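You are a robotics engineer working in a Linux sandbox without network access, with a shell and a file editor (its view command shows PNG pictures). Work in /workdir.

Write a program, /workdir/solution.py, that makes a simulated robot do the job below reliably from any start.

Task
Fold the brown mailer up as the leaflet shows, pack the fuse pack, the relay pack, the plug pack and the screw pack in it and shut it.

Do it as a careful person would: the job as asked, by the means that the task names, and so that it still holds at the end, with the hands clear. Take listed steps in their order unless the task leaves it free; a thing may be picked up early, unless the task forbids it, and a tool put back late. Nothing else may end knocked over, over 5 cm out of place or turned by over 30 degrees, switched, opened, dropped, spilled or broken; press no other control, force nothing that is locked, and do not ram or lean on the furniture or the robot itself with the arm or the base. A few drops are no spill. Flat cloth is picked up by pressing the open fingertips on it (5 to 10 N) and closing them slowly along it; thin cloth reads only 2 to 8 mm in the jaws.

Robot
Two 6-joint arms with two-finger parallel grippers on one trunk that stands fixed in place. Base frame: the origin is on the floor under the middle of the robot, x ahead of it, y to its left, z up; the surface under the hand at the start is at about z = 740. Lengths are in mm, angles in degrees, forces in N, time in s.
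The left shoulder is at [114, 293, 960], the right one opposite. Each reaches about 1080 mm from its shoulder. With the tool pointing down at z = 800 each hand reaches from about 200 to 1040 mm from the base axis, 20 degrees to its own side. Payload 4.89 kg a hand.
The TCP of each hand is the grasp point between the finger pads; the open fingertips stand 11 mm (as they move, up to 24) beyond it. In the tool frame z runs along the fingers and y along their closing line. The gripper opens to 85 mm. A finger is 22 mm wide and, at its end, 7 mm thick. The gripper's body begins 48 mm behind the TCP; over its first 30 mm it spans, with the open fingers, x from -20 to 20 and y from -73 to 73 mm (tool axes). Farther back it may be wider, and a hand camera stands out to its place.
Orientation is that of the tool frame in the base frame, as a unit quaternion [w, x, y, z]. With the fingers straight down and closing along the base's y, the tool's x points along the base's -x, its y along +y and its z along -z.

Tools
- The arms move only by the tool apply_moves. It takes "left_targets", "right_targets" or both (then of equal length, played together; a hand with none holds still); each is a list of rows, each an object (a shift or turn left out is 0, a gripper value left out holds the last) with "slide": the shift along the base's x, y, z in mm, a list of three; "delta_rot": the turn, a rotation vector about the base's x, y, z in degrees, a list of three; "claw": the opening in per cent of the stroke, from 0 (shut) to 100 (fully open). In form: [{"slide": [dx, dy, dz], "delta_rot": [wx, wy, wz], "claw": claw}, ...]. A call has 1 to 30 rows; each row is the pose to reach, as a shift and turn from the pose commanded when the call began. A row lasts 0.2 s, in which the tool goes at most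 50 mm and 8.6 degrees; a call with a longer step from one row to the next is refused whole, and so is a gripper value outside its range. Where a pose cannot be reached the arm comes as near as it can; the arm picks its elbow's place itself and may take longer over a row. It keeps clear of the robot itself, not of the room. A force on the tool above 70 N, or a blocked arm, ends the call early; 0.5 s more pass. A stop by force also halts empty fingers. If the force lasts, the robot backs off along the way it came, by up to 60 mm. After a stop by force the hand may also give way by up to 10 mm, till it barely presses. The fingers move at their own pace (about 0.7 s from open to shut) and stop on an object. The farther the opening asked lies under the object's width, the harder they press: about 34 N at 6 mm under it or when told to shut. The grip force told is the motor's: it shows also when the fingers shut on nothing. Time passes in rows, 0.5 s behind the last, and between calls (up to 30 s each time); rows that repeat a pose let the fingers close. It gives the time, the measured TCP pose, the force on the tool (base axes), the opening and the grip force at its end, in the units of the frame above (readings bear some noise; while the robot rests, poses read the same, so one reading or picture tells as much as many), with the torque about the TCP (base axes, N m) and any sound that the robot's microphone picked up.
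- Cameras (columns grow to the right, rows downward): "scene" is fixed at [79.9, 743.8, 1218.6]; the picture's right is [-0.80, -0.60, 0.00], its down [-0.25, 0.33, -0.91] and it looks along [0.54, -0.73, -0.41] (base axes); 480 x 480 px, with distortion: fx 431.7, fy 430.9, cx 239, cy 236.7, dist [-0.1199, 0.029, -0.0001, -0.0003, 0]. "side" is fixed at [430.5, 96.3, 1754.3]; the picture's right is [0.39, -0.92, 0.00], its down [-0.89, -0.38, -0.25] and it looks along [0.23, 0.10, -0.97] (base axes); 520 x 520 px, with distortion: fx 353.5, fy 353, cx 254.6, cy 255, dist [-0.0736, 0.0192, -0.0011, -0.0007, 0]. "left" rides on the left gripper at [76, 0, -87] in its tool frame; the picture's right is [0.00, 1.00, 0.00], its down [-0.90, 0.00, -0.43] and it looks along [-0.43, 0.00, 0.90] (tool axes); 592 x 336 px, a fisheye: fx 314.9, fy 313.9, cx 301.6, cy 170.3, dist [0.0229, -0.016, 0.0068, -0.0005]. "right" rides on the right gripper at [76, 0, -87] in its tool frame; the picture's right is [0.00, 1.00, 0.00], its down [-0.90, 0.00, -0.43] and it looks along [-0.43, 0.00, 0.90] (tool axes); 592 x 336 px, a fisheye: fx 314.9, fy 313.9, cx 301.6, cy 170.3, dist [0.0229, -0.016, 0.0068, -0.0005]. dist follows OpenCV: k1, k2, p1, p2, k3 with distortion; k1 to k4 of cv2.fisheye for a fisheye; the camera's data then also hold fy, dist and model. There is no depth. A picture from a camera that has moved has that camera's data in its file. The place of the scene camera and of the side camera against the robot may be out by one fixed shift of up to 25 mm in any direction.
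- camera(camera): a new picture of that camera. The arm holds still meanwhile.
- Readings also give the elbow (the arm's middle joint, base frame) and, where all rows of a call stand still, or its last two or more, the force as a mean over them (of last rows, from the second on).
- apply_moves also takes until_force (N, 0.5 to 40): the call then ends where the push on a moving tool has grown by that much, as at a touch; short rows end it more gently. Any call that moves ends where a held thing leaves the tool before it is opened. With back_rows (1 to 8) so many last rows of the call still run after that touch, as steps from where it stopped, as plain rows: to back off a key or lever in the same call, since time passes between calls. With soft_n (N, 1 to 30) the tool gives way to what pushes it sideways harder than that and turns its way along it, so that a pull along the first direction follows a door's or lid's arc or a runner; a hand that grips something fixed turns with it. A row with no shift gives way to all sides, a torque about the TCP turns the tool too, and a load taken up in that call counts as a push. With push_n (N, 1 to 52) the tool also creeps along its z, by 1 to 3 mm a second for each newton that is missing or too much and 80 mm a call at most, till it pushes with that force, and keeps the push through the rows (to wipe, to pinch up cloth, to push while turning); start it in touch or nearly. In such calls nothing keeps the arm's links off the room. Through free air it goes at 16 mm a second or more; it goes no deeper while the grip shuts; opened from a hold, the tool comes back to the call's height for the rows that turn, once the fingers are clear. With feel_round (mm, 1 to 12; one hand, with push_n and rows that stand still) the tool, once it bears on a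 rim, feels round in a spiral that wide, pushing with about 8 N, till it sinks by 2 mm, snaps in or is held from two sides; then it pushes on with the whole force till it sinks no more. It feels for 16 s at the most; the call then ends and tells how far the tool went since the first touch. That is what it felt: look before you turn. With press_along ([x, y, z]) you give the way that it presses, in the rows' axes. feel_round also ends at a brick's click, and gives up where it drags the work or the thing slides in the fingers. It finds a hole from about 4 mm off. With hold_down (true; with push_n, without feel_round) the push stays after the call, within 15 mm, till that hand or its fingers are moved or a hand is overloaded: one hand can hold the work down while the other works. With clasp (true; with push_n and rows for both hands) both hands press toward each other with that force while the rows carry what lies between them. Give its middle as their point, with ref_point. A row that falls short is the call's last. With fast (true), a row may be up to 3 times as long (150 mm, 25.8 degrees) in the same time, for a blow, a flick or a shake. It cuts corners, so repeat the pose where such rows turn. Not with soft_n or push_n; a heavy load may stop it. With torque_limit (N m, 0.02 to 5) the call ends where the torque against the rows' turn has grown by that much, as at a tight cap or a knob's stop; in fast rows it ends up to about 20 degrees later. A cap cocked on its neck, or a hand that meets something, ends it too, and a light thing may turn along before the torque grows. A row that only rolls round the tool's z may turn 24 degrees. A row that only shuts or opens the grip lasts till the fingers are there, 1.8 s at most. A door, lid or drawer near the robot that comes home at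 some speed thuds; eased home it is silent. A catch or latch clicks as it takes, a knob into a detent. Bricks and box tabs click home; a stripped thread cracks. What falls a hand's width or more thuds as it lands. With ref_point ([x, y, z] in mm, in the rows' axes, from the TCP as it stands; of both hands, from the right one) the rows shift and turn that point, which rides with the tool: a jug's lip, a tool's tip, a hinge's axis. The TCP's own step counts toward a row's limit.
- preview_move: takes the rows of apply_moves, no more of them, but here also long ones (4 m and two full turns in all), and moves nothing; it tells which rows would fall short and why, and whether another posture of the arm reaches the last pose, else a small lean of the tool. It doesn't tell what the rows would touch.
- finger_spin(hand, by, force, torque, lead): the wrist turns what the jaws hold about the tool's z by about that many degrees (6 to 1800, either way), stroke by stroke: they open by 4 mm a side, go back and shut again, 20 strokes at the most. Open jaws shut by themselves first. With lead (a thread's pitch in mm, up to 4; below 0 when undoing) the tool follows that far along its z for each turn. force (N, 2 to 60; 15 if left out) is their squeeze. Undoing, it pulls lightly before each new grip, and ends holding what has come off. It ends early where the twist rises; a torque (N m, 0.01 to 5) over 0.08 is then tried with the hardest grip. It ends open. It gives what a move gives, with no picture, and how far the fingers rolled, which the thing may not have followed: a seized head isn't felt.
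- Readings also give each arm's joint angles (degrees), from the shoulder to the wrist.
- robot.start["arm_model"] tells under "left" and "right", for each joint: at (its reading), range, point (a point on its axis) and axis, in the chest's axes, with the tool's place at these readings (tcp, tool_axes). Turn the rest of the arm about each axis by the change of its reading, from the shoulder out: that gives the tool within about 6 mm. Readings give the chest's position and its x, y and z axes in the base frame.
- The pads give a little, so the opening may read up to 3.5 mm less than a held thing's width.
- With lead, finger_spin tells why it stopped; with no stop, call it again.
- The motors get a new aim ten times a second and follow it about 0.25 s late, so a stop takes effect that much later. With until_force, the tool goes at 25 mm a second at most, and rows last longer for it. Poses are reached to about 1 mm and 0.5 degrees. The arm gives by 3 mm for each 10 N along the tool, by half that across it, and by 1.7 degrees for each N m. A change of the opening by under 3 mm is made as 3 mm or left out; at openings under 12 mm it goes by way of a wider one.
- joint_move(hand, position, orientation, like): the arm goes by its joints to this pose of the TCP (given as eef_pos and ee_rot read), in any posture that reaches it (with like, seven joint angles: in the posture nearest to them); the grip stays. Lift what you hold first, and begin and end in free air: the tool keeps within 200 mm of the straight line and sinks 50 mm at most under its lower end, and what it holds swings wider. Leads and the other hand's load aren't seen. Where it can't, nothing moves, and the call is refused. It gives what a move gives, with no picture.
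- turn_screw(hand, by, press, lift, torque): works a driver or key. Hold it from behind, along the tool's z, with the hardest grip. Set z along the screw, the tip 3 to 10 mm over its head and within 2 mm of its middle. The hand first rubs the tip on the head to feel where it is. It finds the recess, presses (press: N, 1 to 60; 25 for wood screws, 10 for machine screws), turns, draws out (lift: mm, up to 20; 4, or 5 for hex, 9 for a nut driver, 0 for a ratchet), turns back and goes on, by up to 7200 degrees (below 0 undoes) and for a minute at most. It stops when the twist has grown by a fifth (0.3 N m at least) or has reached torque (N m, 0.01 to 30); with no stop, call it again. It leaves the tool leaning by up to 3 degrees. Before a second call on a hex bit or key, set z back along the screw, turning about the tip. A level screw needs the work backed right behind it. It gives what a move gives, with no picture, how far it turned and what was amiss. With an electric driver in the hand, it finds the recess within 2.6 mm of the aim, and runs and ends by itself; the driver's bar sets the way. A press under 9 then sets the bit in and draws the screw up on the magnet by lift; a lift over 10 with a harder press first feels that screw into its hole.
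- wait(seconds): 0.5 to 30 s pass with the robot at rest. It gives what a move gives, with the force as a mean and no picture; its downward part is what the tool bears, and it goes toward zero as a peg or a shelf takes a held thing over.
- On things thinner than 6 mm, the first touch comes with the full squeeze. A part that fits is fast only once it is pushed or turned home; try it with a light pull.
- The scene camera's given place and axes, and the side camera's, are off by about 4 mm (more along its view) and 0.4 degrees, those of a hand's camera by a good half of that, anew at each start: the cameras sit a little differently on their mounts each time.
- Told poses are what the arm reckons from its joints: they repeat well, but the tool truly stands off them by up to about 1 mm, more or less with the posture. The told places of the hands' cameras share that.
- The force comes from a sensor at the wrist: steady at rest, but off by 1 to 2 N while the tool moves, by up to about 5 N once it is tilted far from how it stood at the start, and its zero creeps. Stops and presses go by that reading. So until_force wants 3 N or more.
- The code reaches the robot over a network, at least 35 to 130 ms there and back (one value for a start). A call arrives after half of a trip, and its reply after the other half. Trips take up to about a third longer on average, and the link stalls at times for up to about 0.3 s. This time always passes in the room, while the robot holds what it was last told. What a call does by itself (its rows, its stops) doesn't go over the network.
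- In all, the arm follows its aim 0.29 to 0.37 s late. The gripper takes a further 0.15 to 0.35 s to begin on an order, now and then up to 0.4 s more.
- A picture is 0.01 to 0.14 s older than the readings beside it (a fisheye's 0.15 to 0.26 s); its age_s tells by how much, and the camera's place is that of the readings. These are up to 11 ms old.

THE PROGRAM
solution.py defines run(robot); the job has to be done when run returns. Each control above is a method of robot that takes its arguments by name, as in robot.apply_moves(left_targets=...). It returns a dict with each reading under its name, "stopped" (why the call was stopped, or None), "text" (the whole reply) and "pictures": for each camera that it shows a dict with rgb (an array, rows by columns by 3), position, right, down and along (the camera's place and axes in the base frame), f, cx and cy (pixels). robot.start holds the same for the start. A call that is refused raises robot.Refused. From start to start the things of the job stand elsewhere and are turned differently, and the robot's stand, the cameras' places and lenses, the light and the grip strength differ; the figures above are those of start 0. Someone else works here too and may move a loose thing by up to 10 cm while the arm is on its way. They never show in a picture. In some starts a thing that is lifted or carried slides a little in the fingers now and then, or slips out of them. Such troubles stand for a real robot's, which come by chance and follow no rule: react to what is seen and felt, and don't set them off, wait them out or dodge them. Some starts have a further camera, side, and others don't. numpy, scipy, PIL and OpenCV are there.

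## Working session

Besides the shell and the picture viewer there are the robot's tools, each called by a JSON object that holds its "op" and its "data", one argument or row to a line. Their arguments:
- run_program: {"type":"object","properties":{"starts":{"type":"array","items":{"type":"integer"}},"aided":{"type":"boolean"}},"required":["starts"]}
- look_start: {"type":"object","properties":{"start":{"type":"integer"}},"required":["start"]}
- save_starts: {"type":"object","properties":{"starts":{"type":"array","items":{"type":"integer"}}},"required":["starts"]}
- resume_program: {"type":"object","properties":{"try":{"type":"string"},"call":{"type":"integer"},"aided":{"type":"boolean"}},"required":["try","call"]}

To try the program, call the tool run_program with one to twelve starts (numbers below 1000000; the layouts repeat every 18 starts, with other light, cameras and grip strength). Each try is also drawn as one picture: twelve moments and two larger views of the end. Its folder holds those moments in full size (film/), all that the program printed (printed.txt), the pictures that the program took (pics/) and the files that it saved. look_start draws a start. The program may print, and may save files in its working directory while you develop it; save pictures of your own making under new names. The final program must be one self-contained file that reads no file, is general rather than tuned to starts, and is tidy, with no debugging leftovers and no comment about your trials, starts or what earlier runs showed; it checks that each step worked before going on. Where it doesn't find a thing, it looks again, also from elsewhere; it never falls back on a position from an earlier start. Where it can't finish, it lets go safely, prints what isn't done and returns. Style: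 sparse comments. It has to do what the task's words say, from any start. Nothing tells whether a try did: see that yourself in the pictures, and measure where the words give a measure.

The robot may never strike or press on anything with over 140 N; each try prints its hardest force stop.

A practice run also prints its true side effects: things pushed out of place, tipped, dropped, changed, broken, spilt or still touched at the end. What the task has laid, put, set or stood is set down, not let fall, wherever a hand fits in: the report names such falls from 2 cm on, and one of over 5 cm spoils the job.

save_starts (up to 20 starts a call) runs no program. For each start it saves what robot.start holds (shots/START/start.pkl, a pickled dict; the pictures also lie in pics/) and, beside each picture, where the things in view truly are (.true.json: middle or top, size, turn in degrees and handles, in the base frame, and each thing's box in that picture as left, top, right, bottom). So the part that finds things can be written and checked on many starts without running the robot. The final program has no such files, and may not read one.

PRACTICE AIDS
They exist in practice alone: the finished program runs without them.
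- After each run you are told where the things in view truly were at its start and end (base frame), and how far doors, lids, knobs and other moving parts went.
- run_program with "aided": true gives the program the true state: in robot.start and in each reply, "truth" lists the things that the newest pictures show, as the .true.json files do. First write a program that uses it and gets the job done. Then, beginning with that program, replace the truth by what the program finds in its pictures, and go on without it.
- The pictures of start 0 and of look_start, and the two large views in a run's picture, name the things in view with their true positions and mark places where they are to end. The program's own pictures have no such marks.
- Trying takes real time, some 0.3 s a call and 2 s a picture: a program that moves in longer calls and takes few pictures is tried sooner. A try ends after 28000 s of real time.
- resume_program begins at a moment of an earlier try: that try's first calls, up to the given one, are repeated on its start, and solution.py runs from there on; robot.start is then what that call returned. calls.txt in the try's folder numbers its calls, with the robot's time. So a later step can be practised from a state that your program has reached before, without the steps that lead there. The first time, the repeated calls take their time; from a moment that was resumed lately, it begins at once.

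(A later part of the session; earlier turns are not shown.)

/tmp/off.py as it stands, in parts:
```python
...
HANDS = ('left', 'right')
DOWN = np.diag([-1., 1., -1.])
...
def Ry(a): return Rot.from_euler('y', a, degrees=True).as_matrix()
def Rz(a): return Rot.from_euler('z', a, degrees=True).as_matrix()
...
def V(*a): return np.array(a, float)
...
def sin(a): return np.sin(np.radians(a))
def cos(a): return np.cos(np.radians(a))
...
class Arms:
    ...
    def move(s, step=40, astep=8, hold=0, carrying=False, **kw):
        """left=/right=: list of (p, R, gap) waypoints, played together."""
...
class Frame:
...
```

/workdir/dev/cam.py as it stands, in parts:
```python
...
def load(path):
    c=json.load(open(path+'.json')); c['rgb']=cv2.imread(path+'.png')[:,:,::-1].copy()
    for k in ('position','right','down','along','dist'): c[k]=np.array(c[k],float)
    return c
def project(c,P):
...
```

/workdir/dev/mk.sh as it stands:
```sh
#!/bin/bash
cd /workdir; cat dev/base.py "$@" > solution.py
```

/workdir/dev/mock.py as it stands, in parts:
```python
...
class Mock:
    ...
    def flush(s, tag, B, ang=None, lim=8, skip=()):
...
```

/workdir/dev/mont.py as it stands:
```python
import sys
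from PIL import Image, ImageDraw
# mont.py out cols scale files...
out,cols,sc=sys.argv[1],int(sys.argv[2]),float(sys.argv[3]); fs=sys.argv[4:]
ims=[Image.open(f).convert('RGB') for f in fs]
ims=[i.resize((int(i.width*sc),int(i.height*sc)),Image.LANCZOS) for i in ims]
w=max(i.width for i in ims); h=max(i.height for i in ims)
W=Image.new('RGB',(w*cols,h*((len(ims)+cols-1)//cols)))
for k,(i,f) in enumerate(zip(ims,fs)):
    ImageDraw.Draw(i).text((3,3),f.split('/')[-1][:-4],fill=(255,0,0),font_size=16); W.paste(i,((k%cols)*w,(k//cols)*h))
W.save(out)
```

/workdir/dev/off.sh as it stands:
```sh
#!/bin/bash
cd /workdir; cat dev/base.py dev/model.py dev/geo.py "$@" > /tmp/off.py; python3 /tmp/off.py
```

View /workdir/dev/a.png

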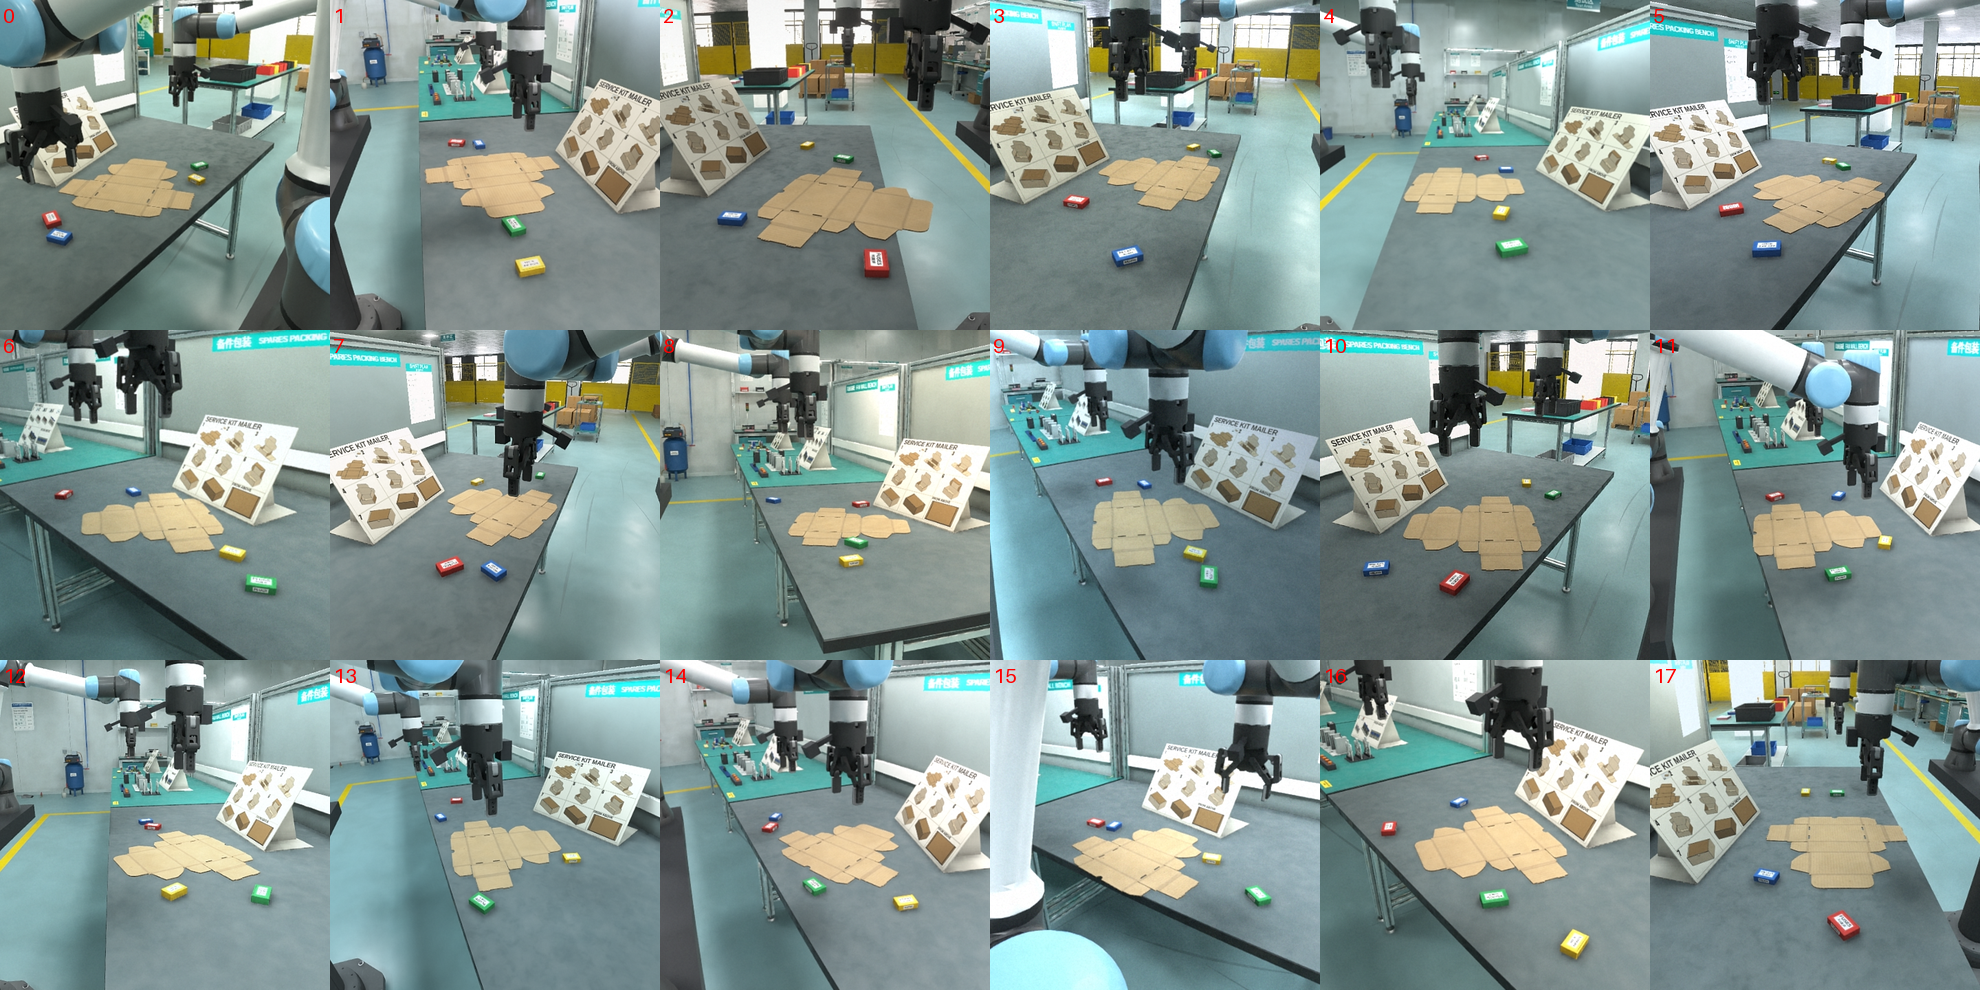

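```bash
cd /workdir; cat >> dev/paths.py <<'E'

EYE = V(76, 0, -87)

def eye_pose(target, distance, turn=0, tilt=0, gap=85):
    """The hand camera at a distance from a point that shows clear of the fingers."""
    R = Rz(turn) @ Ry(tilt) @ DOWN
    return (np.asarray(target, float) - R @ (EYE + distance * V(-sin(16), 0, cos(16))), R, gap)
E
cat > dev/e5.py <<'E'
def run(robot):
    A = Arms(robot)
    def shoot(f):
        A.move(**{h: [f(s)] for h, s in (('left', 1), ('right', -1))}, step=45, astep=8.5)
        for h in HANDS: robot.camera(camera=h)
    shoot(lambda s: eye_pose((560, 250 * s, 740), 520, 0, 5))
    shoot(lambda s: eye_pose((720, 270 * s, 740), 470, 75 * s, 12))
    shoot(lambda s: eye_pose((720, 100 * s, 740), 430, -75 * s, -10))
E
cat > dev/o4.py <<'E'
def rep(A,B,tag,cam=None): A.r.flush(tag,B)
r=Mock(); A=Arms(r); B=Frame([640,0,740],-90)
for f in (lambda s: eye_pose((560, 250 * s, 740), 520, 0, 5), lambda s: eye_pose((720, 270 * s, 740), 470, 75 * s, 12), lambda s: eye_pose((720, 100 * s, 740), 430, -75 * s, -10)):
    A.move(**{h: [f(s)] for h, s in (('left', 1), ('right', -1))}, step=45, astep=8.5); print(f(1)[0], f(1)[0]+f(1)[1]@EYE); rep(A,B,'v')
E
dev/off.sh dev/paths.py dev/mock.py dev/o4.py
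```

```text
[ 528.9  250.  1157.2] [ 460.8  250.  1250.4]
2s v: el 85/85<89 q5 82..97/82..98 q6 90..90/90..90 q7 -2..4/0..4 aa 414 gg 999 low 466  
[ 726.1  292.7 1108. ] [ 711.5  238.3 1208.9]
4s v: el 64/64<83 q5 82..85/82..85 q6 79..88/79..88 q7 11..70/11..70 aa 432 gg 999 low 503  
[ 694.5  195.2 1054. ] [ 671.2  282.1 1126.5]
8s v: el 65/65<80 q5 86..104/86..104 q6 79..82/79..82 q7 -70..62/-70..62 aa 365 gg 999 low 450  
```

```bash
cd /workdir; dev/mk.sh dev/model.py dev/paths.py dev/e5.py
```

```text
(no output)
```

{"op": "run_program", "data": {
  "starts": [0,2,9,11,12,16],
  "aided": true
}}

```text
start 0: the program ran to its end; ended at 10 s after 9 calls; force stops 0; side effects: none; picture: runs/036_start0/film.png
truly, at the start (base frame, mm): brown mailer middle [673.0, 165.0, 741.0], turned -158.0 degrees; fuse pack middle [730.0, 402.0, 748.0], turned -20.0 degrees; brown mailer inside top [675.0, 161.0, 743.0], turned -158.0 degrees; relay pack middle [647.0, 435.0, 748.0], turned 19.0 degrees; plug pack middle [577.0, -141.0, 748.0], turned -113.0 degrees; screw pack middle [529.0, -40.0, 748.0], turned 171.0 degrees; brown mailer right lid wing middle [640.0, -28.0, 741.0], turned to 0.0 degrees (shut 90.0, open 0.0); brown mailer tuck flap middle [765.0, -61.0, 741.0], turned to -0.0 degrees (shut 90.0, open 0.0); brown mailer right back ear middle [599.0, 46.0, 741.0], turned to 0.0 degrees (shut 90.0, open 0.0); brown mailer lid middle [736.0, 11.0, 741.0], turned to -0.0 degrees (shut 90.0, open 0.0); brown mailer back wall middle [705.0, 87.0, 741.0], turned to -0.0 degrees (shut 90.0, open 0.0); brown mailer right wall top middle [529.0, 106.0, 741.0], turned to 0.0 degrees (shut 90.0, open 0.0); brown mailer right outer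 wall middle [559.0, 118.0, 741.0], turned to -0.0 degrees (shut 90.0, open 0.0); brown mailer right inner wall middle [499.0, 94.0, 741.0], turned to 0.0 degrees (shut 90.0, open 0.0); brown mailer front wall middle [642.0, 242.0, 741.0], turned to 0.0 degrees (shut 90.0, open 0.0); brown mailer left lid wing middle [832.0, 50.0, 741.0], turned to 0.0 degrees (shut 90.0, open 0.0)
truly, at the end (base frame, mm): brown mailer middle [673.0, 165.0, 741.0], turned -158.0 degrees; fuse pack middle [730.0, 402.0, 748.0], turned -20.0 degrees; brown mailer inside top [675.0, 161.0, 743.0], turned -158.0 degrees; relay pack middle [647.0, 435.0, 748.0], turned 19.0 degrees; plug pack middle [577.0, -141.0, 748.0], turned -113.0 degrees; screw pack middle [529.0, -40.0, 748.0], turned 171.0 degrees; brown mailer front wall middle [642.0, 242.0, 741.0], turned to 0.0 degrees (shut 90.0, open 0.0); brown mailer left outer wall middle [787.0, 211.0, 741.0], turned to -0.0 degrees (shut 90.0, open 0.0); brown mailer left front ear middle [748.0, 284.0, 741.0], turned to -0.0 degrees (shut 90.0, open 0.0); brown mailer back wall middle [705.0, 87.0, 741.0], turned to -0.0 degrees (shut 90.0, open 0.0); brown mailer left wall top middle [818.0, 223.0, 741.0], turned to 0.0 degrees (shut 90.0, open 0.0); brown mailer left back ear middle [810.0, 132.0, 741.0], turned to 0.0 degrees (shut 90.0, open 0.0); brown mailer tuck flap middle [765.0, -61.0, 741.0], turned to -0.0 degrees (shut 90.0, open 0.0); brown mailer right outer wall middle [559.0, 118.0, 741.0], turned to -0.0 degrees (shut 90.0, open 0.0); brown mailer right front ear middle [537.0, 198.0, 741.0], turned to -0.0 degrees (shut 90.0, open 0.0); brown mailer left inner wall middle [848.0, 236.0, 741.0], turned to 0.0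 degrees (shut 90.0, open 0.0)
truly, parts that move: brown mailer right lid wing turns from 90 (shut) to 0 (open) degrees: 0 at the start, 0 to 0 on the way, 0 at the end; brown mailer tuck flap turns from 90 (shut) to 0 (open) degrees: -0 at the start, -0 to -0 on the way, -0 at the end; brown mailer right back ear turns from 90 (shut) to 0 (open) degrees: 0 at the start, 0 to 0 on the way, 0 at the end; brown mailer lid turns from 90 (shut) to 0 (open) degrees: -0 at the start, -0 to -0 on the way, -0 at the end; brown mailer back wall turns from 90 (shut) to 0 (open) degrees: -0 at the start, -0 to -0 on the way, -0 at the end; brown mailer right wall top turns from 90 (shut) to 0 (open) degrees: 0 at the start, 0 to 0 on the way, 0 at the end; brown mailer right outer wall turns from 90 (shut) to 0 (open) degrees: -0 at the start, -0 to -0 on the way, -0 at the end; brown mailer right inner wall turns from 90 (shut) to 0 (open) degrees: 0 at the start, 0 to 0 on the way, 0 at the end

start 2: the program ran to its end; ended at 9 s after 9 calls; force stops 0; side effects: none; picture: runs/036_start2/film.png
truly, at the start (base frame, mm): brown mailer middle [701.0, 125.0, 741.0], turned 72.0 degrees; fuse pack middle [581.0, 393.0, 748.0], turned 90.0 degrees; brown mailer inside top [697.0, 126.0, 743.0], turned 72.0 degrees; relay pack middle [884.0, 254.0, 748.0], turned -3.0 degrees; plug pack middle [648.0, -163.0, 748.0], turned 154.0 degrees; screw pack middle [786.0, -308.0, 748.0], turned 68.0 degrees; brown mailer right lid wing middle [574.0, 274.0, 741.0], turned to 0.0 degrees (shut 90.0, open 0.0); brown mailer tuck flap middle [469.0, 199.0, 741.0], turned to -0.0 degrees (shut 90.0, open 0.0); brown mailer right back ear middle [657.0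, 258.0, 741.0], turned to 0.0 degrees (shut 90.0, open 0.0); brown mailer left inner wall middle [644.0, -54.0, 741.0], turned to 0.0 degrees (shut 90.0, open 0.0); brown mailer lid middle [543.0, 175.0, 741.0], turned to -0.0 degrees (shut 90.0, open 0.0); brown mailer left wall top middle [654.0, -24.0, 741.0], turned to 0.0 degrees (shut 90.0, open 0.0); brown mailer left outer wall middle [664.0, 8.0, 741.0], turned to -0.0 degrees (shut 90.0, open 0.0); brown mailer back wall middle [621.0, 150.0, 741.0], turned to -0.0 degrees (shut 90.0, open 0.0); brown mailer left front ear middle [745.0, -8.0, 741.0], turned to -0.0 degrees (shut 90.0, open 0.0); brown mailer right wall top middle [748.0, 273.0, 741.0], turned to 0.0 degrees (shut 90.0, open 0.0)
truly, at the end (base frame, mm): brown mailer middle [701.0, 125.0, 741.0], turned 72.0 degrees; fuse pack middle [581.0, 393.0, 748.0], turned 90.0 degrees; brown mailer inside top [697.0, 126.0, 743.0], turned 72.0 degrees; relay pack middle [884.0, 254.0, 748.0], turned -3.0 degrees; plug pack middle [648.0, -163.0, 748.0], turned 154.0 degrees; screw pack middle [786.0, -308.0, 748.0], turned 68.0 degrees; brown mailer right outer wall middle [738.0, 242.0, 741.0], turned to -0.0 degrees (shut 90.0, open 0.0); brown mailer right back ear middle [657.0, 258.0, 741.0], turned to 0.0 degrees (shut 90.0, open 0.0); brown mailer back wall middle [621.0, 150.0, 741.0], turned to -0.0 degrees (shut 90.0, open 0.0); brown mailer right wall top middle [748.0, 273.0, 741.0], turned to 0.0 degrees (shut 90.0, open 0.0); brown mailer right front ear middle [814.0, 208.0, 741.0], turned to -0.0 degrees (shut 90.0, open 0.0); brown mailer right inner wall middle [758.0, 304.0, 741.0], turned to 0.0 degrees (shut 90.0, open 0.0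); brown mailer front wall middle [780.0, 100.0, 741.0], turned to 0.0 degrees (shut 90.0, open 0.0); brown mailer right lid wing middle [574.0, 274.0, 741.0], turned to 0.0 degrees (shut 90.0, open 0.0); brown mailer left inner wall middle [644.0, -54.0, 741.0], turned to 0.0 degrees (shut 90.0, open 0.0); brown mailer lid middle [543.0, 175.0, 741.0], turned to -0.0 degrees (shut 90.0, open 0.0)
truly, parts that move: brown mailer right lid wing turns from 90 (shut) to 0 (open) degrees: 0 at the start, 0 to 0 on the way, 0 at the end; brown mailer tuck flap turns from 90 (shut) to 0 (open) degrees: -0 at the start, -0 to -0 on the way, -0 at the end; brown mailer right back ear turns from 90 (shut) to 0 (open) degrees: 0 at the start, 0 to 0 on the way, 0 at the end; brown mailer left inner wall turns from 90 (shut) to 0 (open) degrees: 0 at the start, 0 to 0 on the way, 0 at the end; brown mailer lid turns from 90 (shut) to 0 (open) degrees: -0 at the start, -0 to -0 on the way, -0 at the end; brown mailer left wall top turns from 90 (shut) to 0 (open) degrees: 0 at the start, 0 to 0 on the way, 0 at the end; brown mailer left outer wall turns from 90 (shut) to 0 (open) degrees: -0 at the start, -0 to -0 on the way, -0 at the end; brown mailer back wall turns from 90 (shut) to 0 (open) degrees: -0 at the start, -0 to -0 on the way, -0 at the end

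start 9: the program ran to its end; ended at 9 s after 9 calls; force stops 0; side effects: none; picture: runs/036_start9/film.png
truly, at the start (base frame, mm): brown mailer middle [563.0, 103.0, 741.0], turned -113.0 degrees; fuse pack middle [601.0, 422.0, 748.0], turned 176.0 degrees; brown mailer inside top [566.0, 102.0, 743.0], turned -113.0 degrees; relay pack middle [730.0, 314.0, 748.0], turned 90.0 degrees; plug pack middle [602.0, -226.0, 748.0], turned -131.0 degrees; screw pack middle [627.0, -142.0, 748.0], turned 125.0 degrees; brown mailer right inner wall middle [490.0, -70.0, 741.0], turned to 0.0 degrees (shut 90.0, open 0.0); brown mailer right wall top middle [503.0, -40.0, 741.0], turned to 0.0 degrees (shut 90.0, open 0.0); brown mailer right back ear middle [595.0, -33.0, 741.0], turned to 0.0 degrees (shut 90.0, open 0.0); brown mailer right outer wall middle [515.0, -10.0, 741.0], turned to -0.0 degrees (shut 90.0, open 0.0); brown mailer left inner wall middle [635.0, 277.0, 741.0], turned to 0.0 degrees (shut 90.0, open 0.0); brown mailer left wall top middle [623.0, 247.0, 741.0], turned to 0.0 degrees (shut 90.0, open 0.0); brown mailer right lid wing middle [676.0, -56.0, 741.0], turned to 0.0 degrees (shut 90.0, open 0.0); brown mailer left front ear middle [531.0, 240.0, 741.0], turned to -0.0 degrees (shut 90.0, open 0.0); brown mailer left outer wall middle [610.0, 217.0, 741.0], turned to -0.0 degrees (shut 90.0, open 0.0); brown mailer right front ear middle [443.0, 30.0, 741.0], turned to -0.0 degrees (shut 90.0, open 0.0)
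truly, at the end (base frame, mm): brown mailer middle [563.0, 103.0, 741.0], turned -113.0 degrees; fuse pack middle [601.0, 422.0, 748.0], turned 176.0 degrees; brown mailer inside top [566.0, 102.0, 743.0], turned -113.0 degrees; relay pack middle [730.0, 314.0, 748.0], turned 90.0 degrees; plug pack middle [602.0, -226.0, 748.0], turned -131.0 degrees; screw pack middle [627.0, -142.0, 748.0], turned 125.0 degrees; brown mailer left back ear middle [682.0, 177.0, 741.0], turned to 0.0 degrees (shut 90.0, open 0.0); brown mailer left lid wing middle [756.0, 135.0, 741.0], turned to 0.0 degrees (shut 90.0, open 0.0); brown mailer left outer wall middle [610.0, 217.0, 741.0], turned to -0.0 degrees (shut 90.0, open 0.0); brown mailer left wall top middle [623.0, 247.0, 741.0], turned to 0.0 degrees (shut 90.0, open 0.0); brown mailer left inner wall middle [635.0, 277.0, 741.0], turned to 0.0 degrees (shut 90.0, open 0.0); brown mailer back wall middle [640.0, 71.0, 741.0], turned to -0.0 degrees (shut 90.0, open 0.0); brown mailer right lid wing middle [676.0, -56.0, 741.0], turned to 0.0 degrees (shut 90.0, open 0.0); brown mailer lid middle [715.0, 40.0, 741.0], turned to -0.0 degrees (shut 90.0, open 0.0); brown mailer left front ear middle [531.0, 240.0, 741.0], turned to -0.0 degrees (shut 90.0, open 0.0); brown mailer right back ear middle [595.0, -33.0, 741.0], turned to 0.0 degrees (shut 90.0, open 0.0)
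truly, parts that move: brown mailer right inner wall turns from 90 (shut) to 0 (open) degrees: 0 at the start, 0 to 0 on the way, 0 at the end; brown mailer right wall top turns from 90 (shut) to 0 (open) degrees: 0 at the start, 0 to 0 on the way, 0 at the end; brown mailer right back ear turns from 90 (shut) to 0 (open) degrees: 0 at the start, 0 to 0 on the way, 0 at the end; brown mailer right outer wall turns from 90 (shut) to 0 (open) degrees: -0 at the start, -0 to -0 on the way, -0 at the end; brown mailer left inner wall turns from 90 (shut) to 0 (open) degrees: 0 at the start, 0 to 0 on the way, 0 at the end; brown mailer left wall top turns from 90 (shut) to 0 (open) degrees: 0 at the start, 0 to 0 on the way, 0 at the end; brown mailer right lid wing turns from 90 (shut) to 0 (open) degrees: 0 at the start, 0 to 0 on the way, 0 at the end; brown mailer left front ear turns from 90 (shut) to 0 (open) degrees: -0 at the start, -0 to -0 on the way, -0 at the end

start 11: the program ran to its end; ended at 9 s after 9 calls; force stops 0; side effects: none; picture: runs/036_start11/film.png
truly, at the start (base frame, mm): brown mailer middle [496.0, -71.0, 741.0], turned -98.0 degrees; fuse pack middle [501.0, 215.0, 748.0], turned 23.0 degrees; brown mailer inside top [500.0, -72.0, 743.0], turned -98.0 degrees; relay pack middle [730.0, 155.0, 748.0], turned -130.0 degrees; plug pack middle [553.0, -350.0, 748.0], turned 0.0 degrees; screw pack middle [736.0, -233.0, 748.0], turned -122.0 degrees; brown mailer right inner wall middle [469.0, -258.0, 741.0], turned to 0.0 degrees (shut 90.0, open 0.0); brown mailer right back ear middle [561.0, -196.0, 741.0], turned to 0.0 degrees (shut 90.0, open 0.0); brown mailer right lid wing middle [646.0, -198.0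, 741.0], turned to 0.0 degrees (shut 90.0, open 0.0); brown mailer left inner wall middle [523.0, 115.0, 741.0], turned to 0.0 degrees (shut 90.0, open 0.0); brown mailer right wall top middle [474.0, -226.0, 741.0], turned to 0.0 degrees (shut 90.0, open 0.0); brown mailer left wall top middle [518.0, 83.0, 741.0], turned to 0.0 degrees (shut 90.0, open 0.0); brown mailer left back ear middle [594.0, 29.0, 741.0], turned to 0.0 degrees (shut 90.0, open 0.0); brown mailer right outer wall middle [479.0, -193.0, 741.0], turned to -0.0 degrees (shut 90.0, open 0.0); brown mailer left lid wing middle [675.0, 7.0, 741.0], turned to 0.0 degrees (shut 90.0, open 0.0); brown mailer left outer wall middle [514.0, 50.0, 741.0], turned to -0.0 degrees (shut 90.0, open 0.0)
truly, at the end (base frame, mm): brown mailer middle [496.0, -71.0, 741.0], turned -98.0 degrees; fuse pack middle [501.0, 215.0, 748.0], turned 23.0 degrees; brown mailer inside top [500.0, -72.0, 743.0], turned -98.0 degrees; relay pack middle [730.0, 155.0, 748.0], turned -130.0 degrees; plug pack middle [553.0, -350.0, 748.0], turned 0.0 degrees; screw pack middle [736.0, -233.0, 748.0], turned -122.0 degrees; brown mailer right lid wing middle [646.0, -198.0, 741.0], turned to 0.0 degrees (shut 90.0, open 0.0); brown mailer tuck flap middle [737.0, -106.0, 741.0], turned to -0.0 degrees (shut 90.0, open 0.0); brown mailer lid middle [660.0, -95.0, 741.0], turned to -0.0 degrees (shut 90.0, open 0.0); brown mailer right back ear middle [561.0, -196.0, 741.0], turned to 0.0 degrees (shut 90.0, open 0.0); brown mailer back wall middle [579.0, -83.0, 741.0], turned to -0.0 degrees (shut 90.0, open 0.0); brown mailer left lid wing middle [675.0, 7.0, 741.0], turned to 0.0 degrees (shut 90.0, open 0.0); brown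 mailer left inner wall middle [523.0, 115.0, 741.0], turned to 0.0 degrees (shut 90.0, open 0.0); brown mailer left back ear middle [594.0, 29.0, 741.0], turned to 0.0 degrees (shut 90.0, open 0.0); brown mailer left wall top middle [518.0, 83.0, 741.0], turned to 0.0 degrees (shut 90.0, open 0.0); brown mailer right outer wall middle [479.0, -193.0, 741.0], turned to -0.0 degrees (shut 90.0, open 0.0)
truly, parts that move: brown mailer right inner wall turns from 90 (shut) to 0 (open) degrees: 0 at the start, 0 to 0 on the way, 0 at the end; brown mailer right back ear turns from 90 (shut) to 0 (open) degrees: 0 at the start, 0 to 0 on the way, 0 at the end; brown mailer right lid wing turns from 90 (shut) to 0 (open) degrees: 0 at the start, 0 to 0 on the way, 0 at the end; brown mailer left inner wall turns from 90 (shut) to 0 (open) degrees: 0 at the start, 0 to 0 on the way, 0 at the end; brown mailer right wall top turns from 90 (shut) to 0 (open) degrees: 0 at the start, 0 to 0 on the way, 0 at the end; brown mailer left wall top turns from 90 (shut) to 0 (open) degrees: 0 at the start, 0 to 0 on the way, 0 at the end; brown mailer left back ear turns from 90 (shut) to 0 (open) degrees: 0 at the start, 0 to 0 on the way, 0 at the end; brown mailer right outer wall turns from 90 (shut) to 0 (open) degrees: -0 at the start, -0 to -0 on the way, -0 at the end

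start 12: the program ran to its end; ended at 9 s after 9 calls; force stops 0; side effects: none; picture: runs/036_start12/film.png
truly, at the start (base frame, mm): brown mailer middle [821.0, -45.0, 741.0], turned 108.0 degrees; fuse pack middle [706.0, 236.0, 748.0], turned -27.0 degrees; brown mailer inside top [818.0, -46.0, 743.0], turned 108.0 degrees; relay pack middle [686.0, 317.0, 748.0], turned -168.0 degrees; plug pack middle [874.0, -356.0, 748.0], turned 54.0 degrees; screw pack middle [683.0, -304.0, 748.0], turned -148.0 degrees; brown mailer left lid wing middle [696.0, -195.0, 741.0], turned to 0.0 degrees (shut 90.0, open 0.0); brown mailer left back ear middle [778.0, -178.0, 741.0], turned to 0.0 degrees (shut 90.0, open 0.0); brown mailer right inner wall middle [763.0, 134.0, 741.0], turned to 0.0 degrees (shut 90.0, open 0.0); brown mailer left inner wall middle [880.0, -224.0, 741.0], turned to 0.0 degrees (shut 90.0, open 0.0); brown mailer left wall top middle [870.0, -193.0, 741.0], turned to 0.0 degrees (shut 90.0, open 0.0); brown mailer right wall top middle [773.0, 103.0, 741.0], turned to 0.0 degrees (shut 90.0, open 0.0); brown mailer lid middle [664.0, -96.0, 741.0], turned to -0.0 degrees (shut 90.0, open 0.0); brown mailer left outer wall middle [859.0, -162.0, 741.0], turned to -0.0 degrees (shut 90.0, open 0.0); brown mailer tuck flap middle [590.0, -120.0, 741.0], turned to -0.0 degrees (shut 90.0, open 0.0); brown mailer right back ear middle [708.0, 38.0, 741.0], turned to 0.0 degrees (shut 90.0, open 0.0)
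truly, at the end (base frame, mm): brown mailer middle [821.0, -45.0, 741.0], turned 108.0 degrees; fuse pack middle [706.0, 236.0, 748.0], turned -27.0 degrees; brown mailer inside top [818.0, -46.0, 743.0], turned 108.0 degrees; relay pack middle [686.0, 317.0, 748.0], turned -168.0 degrees; plug pack middle [874.0, -356.0, 748.0], turned 54.0 degrees; screw pack middle [683.0, -304.0, 748.0], turned -148.0 degrees; brown mailer left lid wing middle [696.0, -195.0, 741.0], turned to 0.0 degrees (shut 90.0, open 0.0); brown mailer left back ear middle [778.0, -178.0, 741.0], turned to 0.0 degrees (shut 90.0, open 0.0); brown mailer right inner wall middle [763.0, 134.0, 741.0], turned to 0.0 degrees (shut 90.0, open 0.0); brown mailer lid middle [664.0, -96.0, 741.0], turned to -0.0 degrees (shut 90.0, open 0.0); brown mailer right wall top middle [773.0, 103.0, 741.0], turned to 0.0 degrees (shut 90.0, open 0.0); brown mailer tuck flap middle [590.0, -120.0, 741.0], turned to -0.0 degrees (shut 90.0, open 0.0); brown mailer back wall middle [742.0, -71.0, 741.0], turned to -0.0 degrees (shut 90.0, open 0.0); brown mailer right outer wall middle [783.0, 72.0, 741.0], turned to -0.0 degrees (shut 90.0, open 0.0); brown mailer right back ear middle [708.0, 38.0, 741.0], turned to 0.0 degrees (shut 90.0, open 0.0); brown mailer left outer wall middle [859.0, -162.0, 741.0], turned to -0.0 degrees (shut 90.0, open 0.0)
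truly, parts that move: brown mailer left lid wing turns from 90 (shut) to 0 (open) degrees: 0 at the start, 0 to 0 on the way, 0 at the end; brown mailer left back ear turns from 90 (shut) to 0 (open) degrees: 0 at the start, 0 to 0 on the way, 0 at the end; brown mailer right inner wall turns from 90 (shut) to 0 (open) degrees: 0 at the start, 0 to 0 on the way, 0 at the end; brown mailer left inner wall turns from 90 (shut) to 0 (open) degrees: 0 at the start, 0 to 0 on the way, 0 at the end; brown mailer left wall top turns from 90 (shut) to 0 (open) degrees: 0 at the start, 0 to 0 on the way, 0 at the end; brown mailer right wall top turns from 90 (shut) to 0 (open) degrees: 0 at the start, 0 to 0 on the way, 0 at the end; brown mailer lid turns from 90 (shut) to 0 (open) degrees: -0 at the start, -0 to -0 on the way, -0 at the end; brown mailer left outer wall turns from 90 (shut) to 0 (open) degrees: -0 at the start, -0 to -0 on the way, -0 at the end

start 16: the program ran to its end; ended at 9 s after 9 calls; force stops 0; side effects: none; picture: runs/036_start16/film.png
truly, at the start (base frame, mm): brown mailer middle [812.0, -57.0, 741.0], turned 74.0 degrees; fuse pack middle [550.0, 203.0, 748.0], turned 59.0 degrees; brown mailer inside top [808.0, -55.0, 743.0], turned 74.0 degrees; relay pack middle [824.0, 231.0, 748.0], turned 13.0 degrees; plug pack middle [594.0, -241.0, 748.0], turned 154.0 degrees; screw pack middle [628.0, -437.0, 748.0], turned -165.0 degrees; brown mailer left inner wall middle [760.0, -237.0, 741.0], turned to 0.0 degrees (shut 90.0, open 0.0); brown mailer left back ear middle [701.0, -143.0, 741.0], turned to 0.0 degrees (shut 90.0, open 0.0); brown mailer left lid wing middle [624.0, -110.0, 741.0], turned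 to 0.0 degrees (shut 90.0, open 0.0); brown mailer left wall top middle [769.0, -206.0, 741.0], turned to 0.0 degrees (shut 90.0, open 0.0); brown mailer left outer wall middle [778.0, -175.0, 741.0], turned to -0.0 degrees (shut 90.0, open 0.0); brown mailer right lid wing middle [681.0, 89.0, 741.0], turned to 0.0 degrees (shut 90.0, open 0.0); brown mailer left front ear middle [859.0, -189.0, 741.0], turned to -0.0 degrees (shut 90.0, open 0.0); brown mailer tuck flap middle [578.0, 11.0, 741.0], turned to -0.0 degrees (shut 90.0, open 0.0); brown mailer lid middle [653.0, -10.0, 741.0], turned to -0.0 degrees (shut 90.0, open 0.0); brown mailer back wall middle [732.0, -33.0, 741.0], turned to -0.0 degrees (shut 90.0, open 0.0)
truly, at the end (base frame, mm): brown mailer middle [812.0, -57.0, 741.0], turned 74.0 degrees; fuse pack middle [550.0, 203.0, 748.0], turned 59.0 degrees; brown mailer inside top [808.0, -55.0, 743.0], turned 74.0 degrees; relay pack middle [824.0, 231.0, 748.0], turned 13.0 degrees; plug pack middle [594.0, -241.0, 748.0], turned 154.0 degrees; screw pack middle [628.0, -437.0, 748.0], turned -165.0 degrees; brown mailer left back ear middle [701.0, -143.0, 741.0], turned to 0.0 degrees (shut 90.0, open 0.0); brown mailer left wall top middle [769.0, -206.0, 741.0], turned to 0.0 degrees (shut 90.0, open 0.0); brown mailer left inner wall middle [760.0, -237.0, 741.0], turned to 0.0 degrees (shut 90.0, open 0.0); brown mailer left outer wall middle [778.0, -175.0, 741.0], turned to -0.0 degrees (shut 90.0, open 0.0); brown mailer right lid wing middle [681.0, 89.0, 741.0], turned to 0.0 degrees (shut 90.0, open 0.0); brown mailer left lid wing middle [624.0, -110.0, 741.0], turned to 0.0 degrees (shut 90.0, open 0.0); brown mailer right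 back ear middle [765.0, 75.0, 741.0], turned to 0.0 degrees (shut 90.0, open 0.0); brown mailer left front ear middle [859.0, -189.0, 741.0], turned to -0.0 degrees (shut 90.0, open 0.0); brown mailer back wall middle [732.0, -33.0, 741.0], turned to -0.0 degrees (shut 90.0, open 0.0); brown mailer right inner wall middle [864.0, 124.0, 741.0], turned to 0.0 degrees (shut 90.0, open 0.0)
truly, parts that move: brown mailer left inner wall turns from 90 (shut) to 0 (open) degrees: 0 at the start, 0 to 0 on the way, 0 at the end; brown mailer left back ear turns from 90 (shut) to 0 (open) degrees: 0 at the start, 0 to 0 on the way, 0 at the end; brown mailer left lid wing turns from 90 (shut) to 0 (open) degrees: 0 at the start, 0 to 0 on the way, 0 at the end; brown mailer left wall top turns from 90 (shut) to 0 (open) degrees: 0 at the start, 0 to 0 on the way, 0 at the end; brown mailer left outer wall turns from 90 (shut) to 0 (open) degrees: -0 at the start, -0 to -0 on the way, -0 at the end; brown mailer right lid wing turns from 90 (shut) to 0 (open) degrees: 0 at the start, 0 to 0 on the way, 0 at the end; brown mailer left front ear turns from 90 (shut) to 0 (open) degrees: -0 at the start, -0 to -0 on the way, -0 at the end; brown mailer tuck flap turns from 90 (shut) to 0 (open) degrees: -0 at the start, -0 to -0 on the way, -0 at the end
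```

```bash
cd /workdir; ls runs | tail -6; ls runs/036*/pics; python dev/mont.py dev/a.png 3 1 runs/036*/pics/*_left.png runs/036*/pics/*_right.png
```

```text
036_start0
036_start11
036_start12
036_start16
036_start2
036_start9
runs/036_start0/pics:
000_left.json
000_left.png
000_right.json
000_right.png
000_scene.json
000_scene.png
000_side.json
000_side.png
002_left.json
002_left.png
003_right.json
003_right.png
005_left.json
005_left.png
006_right.json
006_right.png
009_left.json
009_left.png
010_right.json
010_right.png

runs/036_start11/pics:
000_left.json
000_left.png
000_right.json
000_right.png
000_scene.json
000_scene.png
000_side.json
000_side.png
002_left.json
002_left.png
003_right.json
003_right.png
005_left.json
005_left.png
006_right.json
006_right.png
009_left.json
009_left.png
010_right.json
010_right.png

runs/036_start12/pics:
000_left.json
000_left.png
000_right.json
000_right.png
000_scene.json
000_scene.png
000_side.json
000_side.png
002_left.json
002_left.png
003_right.json
003_right.png
005_left.json
005_left.png
006_right.json
006_right.png
009_left.json
009_left.png
010_right.json
010_right.png

runs/036_start16/pics:
000_left.json
000_left.png
000_right.json
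000_right.png
000_scene.json
000_scene.png
000_side.json
000_side.png
002_left.json
002_left.png
003_right.json
003_right.png
005_left.json
005_left.png
006_right.json
006_right.png
009_left.json
009_left.png
010_right.json
010_right.png

runs/036_start2/pics:
000_left.json
000_left.png
000_right.json
000_right.png
000_scene.json
000_scene.png
000_side.json
000_side.png
002_left.json
002_left.png
003_right.json
003_right.png
005_left.json
005_left.png
006_right.json
006_right.png
009_left.json
009_left.png
010_right.json
010_right.png

runs/036_start9/pics:
000_left.json
000_left.png
000_right.json
000_right.png
000_scene.json
000_scene.png
000_side.json
000_side.png
002_left.json
002_left.png
003_right.json
003_right.png
005_left.json
005_left.png
006_right.json
006_right.png
009_left.json
009_left.png
010_right.json
010_right.png
```

```bash
cd /workdir; d=runs/036_start; python dev/mont.py dev/a.png 3 1 ${d}12/pics/{002,005,009}_left.png ${d}12/pics/{003,006,010}_right.png ${d}9/pics/{002,005,009}_left.png
```

```text
(no output)
```

View /workdir/dev/a.png

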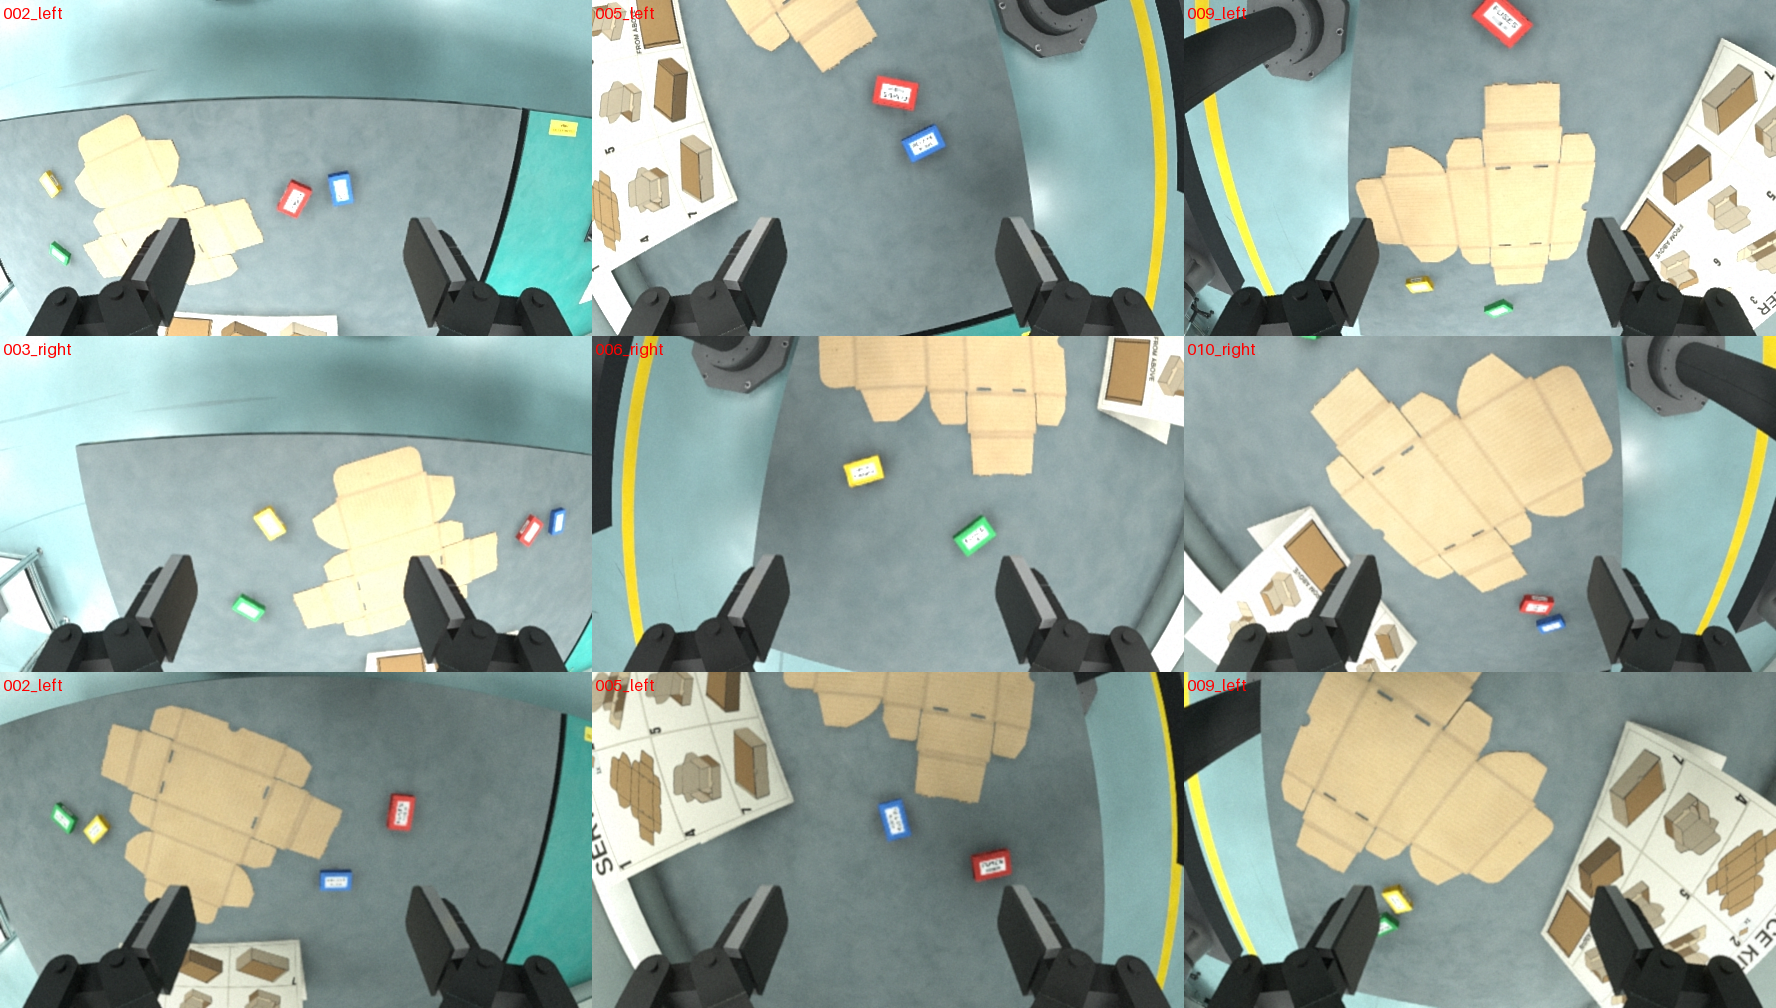

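```bash
cd /workdir; cat > dev/col.py <<'E'
import sys,json,glob,numpy as np,cv2
sys.path.insert(0,'dev'); from cam import *
rows={}
def feat(c):
    h=cv2.cvtColor(np.float32([[c]])/255,cv2.COLOR_RGB2HSV)[0,0]
    return [(c[0]-c[2])/c.sum()*100,h[0],h[1]*100,h[2]*255]
for n in range(18):
    T={}
    for f in glob.glob(f'shots/{n}/pics/*.true.json'):
        for t in json.load(open(f))['things']: T[t['name']]=t
    files=[f'shots/{n}/pics/000_{h}' for h in ('left','right')]+[f[:-4] for f in glob.glob(f'runs/036_start{n}/pics/0[0-1][2-9,0]_[lr]*.png')]
    for f in files:
        c=load(f)
        for name in ('brown mailer','fuse pack','relay pack','plug pack','screw pack','table'):
            t=T[name if name!='table' else 'brown mailer']; y=np.radians(t['yaw']); R=np.array([[np.cos(y),-np.sin(y),0],[np.sin(y),np.cos(y),0],[0,0,1]])
            if name=='brown mailer': P=np.array([[a,b,1.5] for a in range(-70,71,20) for b in range(-90,250,20)])
            elif name=='table': P=np.array([[a,b,0] for a in (-190,-170,170,190) for b in (-100,-80,80,100,120)])
            else:
                L={'f':(30,20),'r':(28,18),'p':(29,19),'s':(26,17)}[name[0]]
                P=np.array([[a*(L[0]-3.5),b*(L[1]-3.5),8.5] for a in (-1,1) for b in (-1,-.5,0,.5,1)])
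            uv=project(c,P@R.T+t['centre']).round().astype(int)
            ok=(uv[:,0]>0)&(uv[:,0]<592)&(uv[:,1]>0)&(uv[:,1]<215)
            if ok.mean()<.6: continue
            rows.setdefault(name,[]).append(feat(np.median(c['rgb'][uv[ok,1],uv[ok,0]].astype(float),0)))
np.set_printoptions(precision=0,suppress=True,linewidth=200)
for k,v in rows.items():
    v=np.array(v)
    if k=='fuse pack': v[:,1]=(v[:,1]+180)%360-180
    print(k,len(v),*[f'{n} {np.percentile(v[:,i],[0,10,50,90,100])}' for i,n in enumerate(['warm','hue','sat','val'])])
E
python dev/col.py; python - <<'E'
import json
for t in json.load(open('/workdir/shots/3/pics/000_side.true.json'))['things'][:3]: print(t)
E
```

```text
relay pack 31 warm [-35. -34. -29. -20.  -6.] hue [193. 210. 214. 215. 217.] sat [17. 46. 60. 66. 68.] val [ 96. 170. 208. 249. 252.]
brown mailer 54 warm [ 7.  8. 12. 15. 16.] hue [33. 36. 41. 54. 60.] sat [20. 23. 31. 37. 40.] val [192. 198. 225. 255. 255.]
plug pack 45 warm [-17. -11.  -8.  -6.  -4.] hue [133. 134. 139. 145. 154.] sat [27. 44. 56. 61. 64.] val [136. 165. 179. 224. 237.]
screw pack 41 warm [-3.  9. 20. 30. 31.] hue [ 47.  53.  59.  63. 176.] sat [10. 28. 49. 67. 69.] val [160. 212. 246. 255. 255.]
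fuse pack 36 warm [ 5. 20. 31. 39. 41.] hue [ 1.  2.  3.  4. 17.] sat [15. 44. 58. 66. 69.] val [129. 160. 202. 244. 252.]
table 36 warm [-14.  -7.  -4.  -2.   0.] hue [100. 155. 182. 192. 200.] sat [ 4.  9. 12. 19. 35.] val [125. 129. 138. 187. 189.]
{'name': 'brown mailer', 'centre': [625.0, -15.0, 741.0], 'size': [186.0, 108.0, 3.0], 'yaw': -94.0, 'tilt': 0, 'foot_top_z': [740.0, 743.0], 'box': [260, 258, 341, 319]}
{'name': 'fuse pack', 'centre': [843.0, 255.0, 748.0], 'size': [60.0, 40.0, 17.0], 'yaw': -179.0, 'tilt': 0, 'foot_top_z': [740.0, 757.0], 'box': [214, 175, 233, 200]}
{'name': 'brown mailer inside', 'top': [629.0, -15.0, 743.0], 'size': [142.0, 81.0], 'yaw': -94.0}
```

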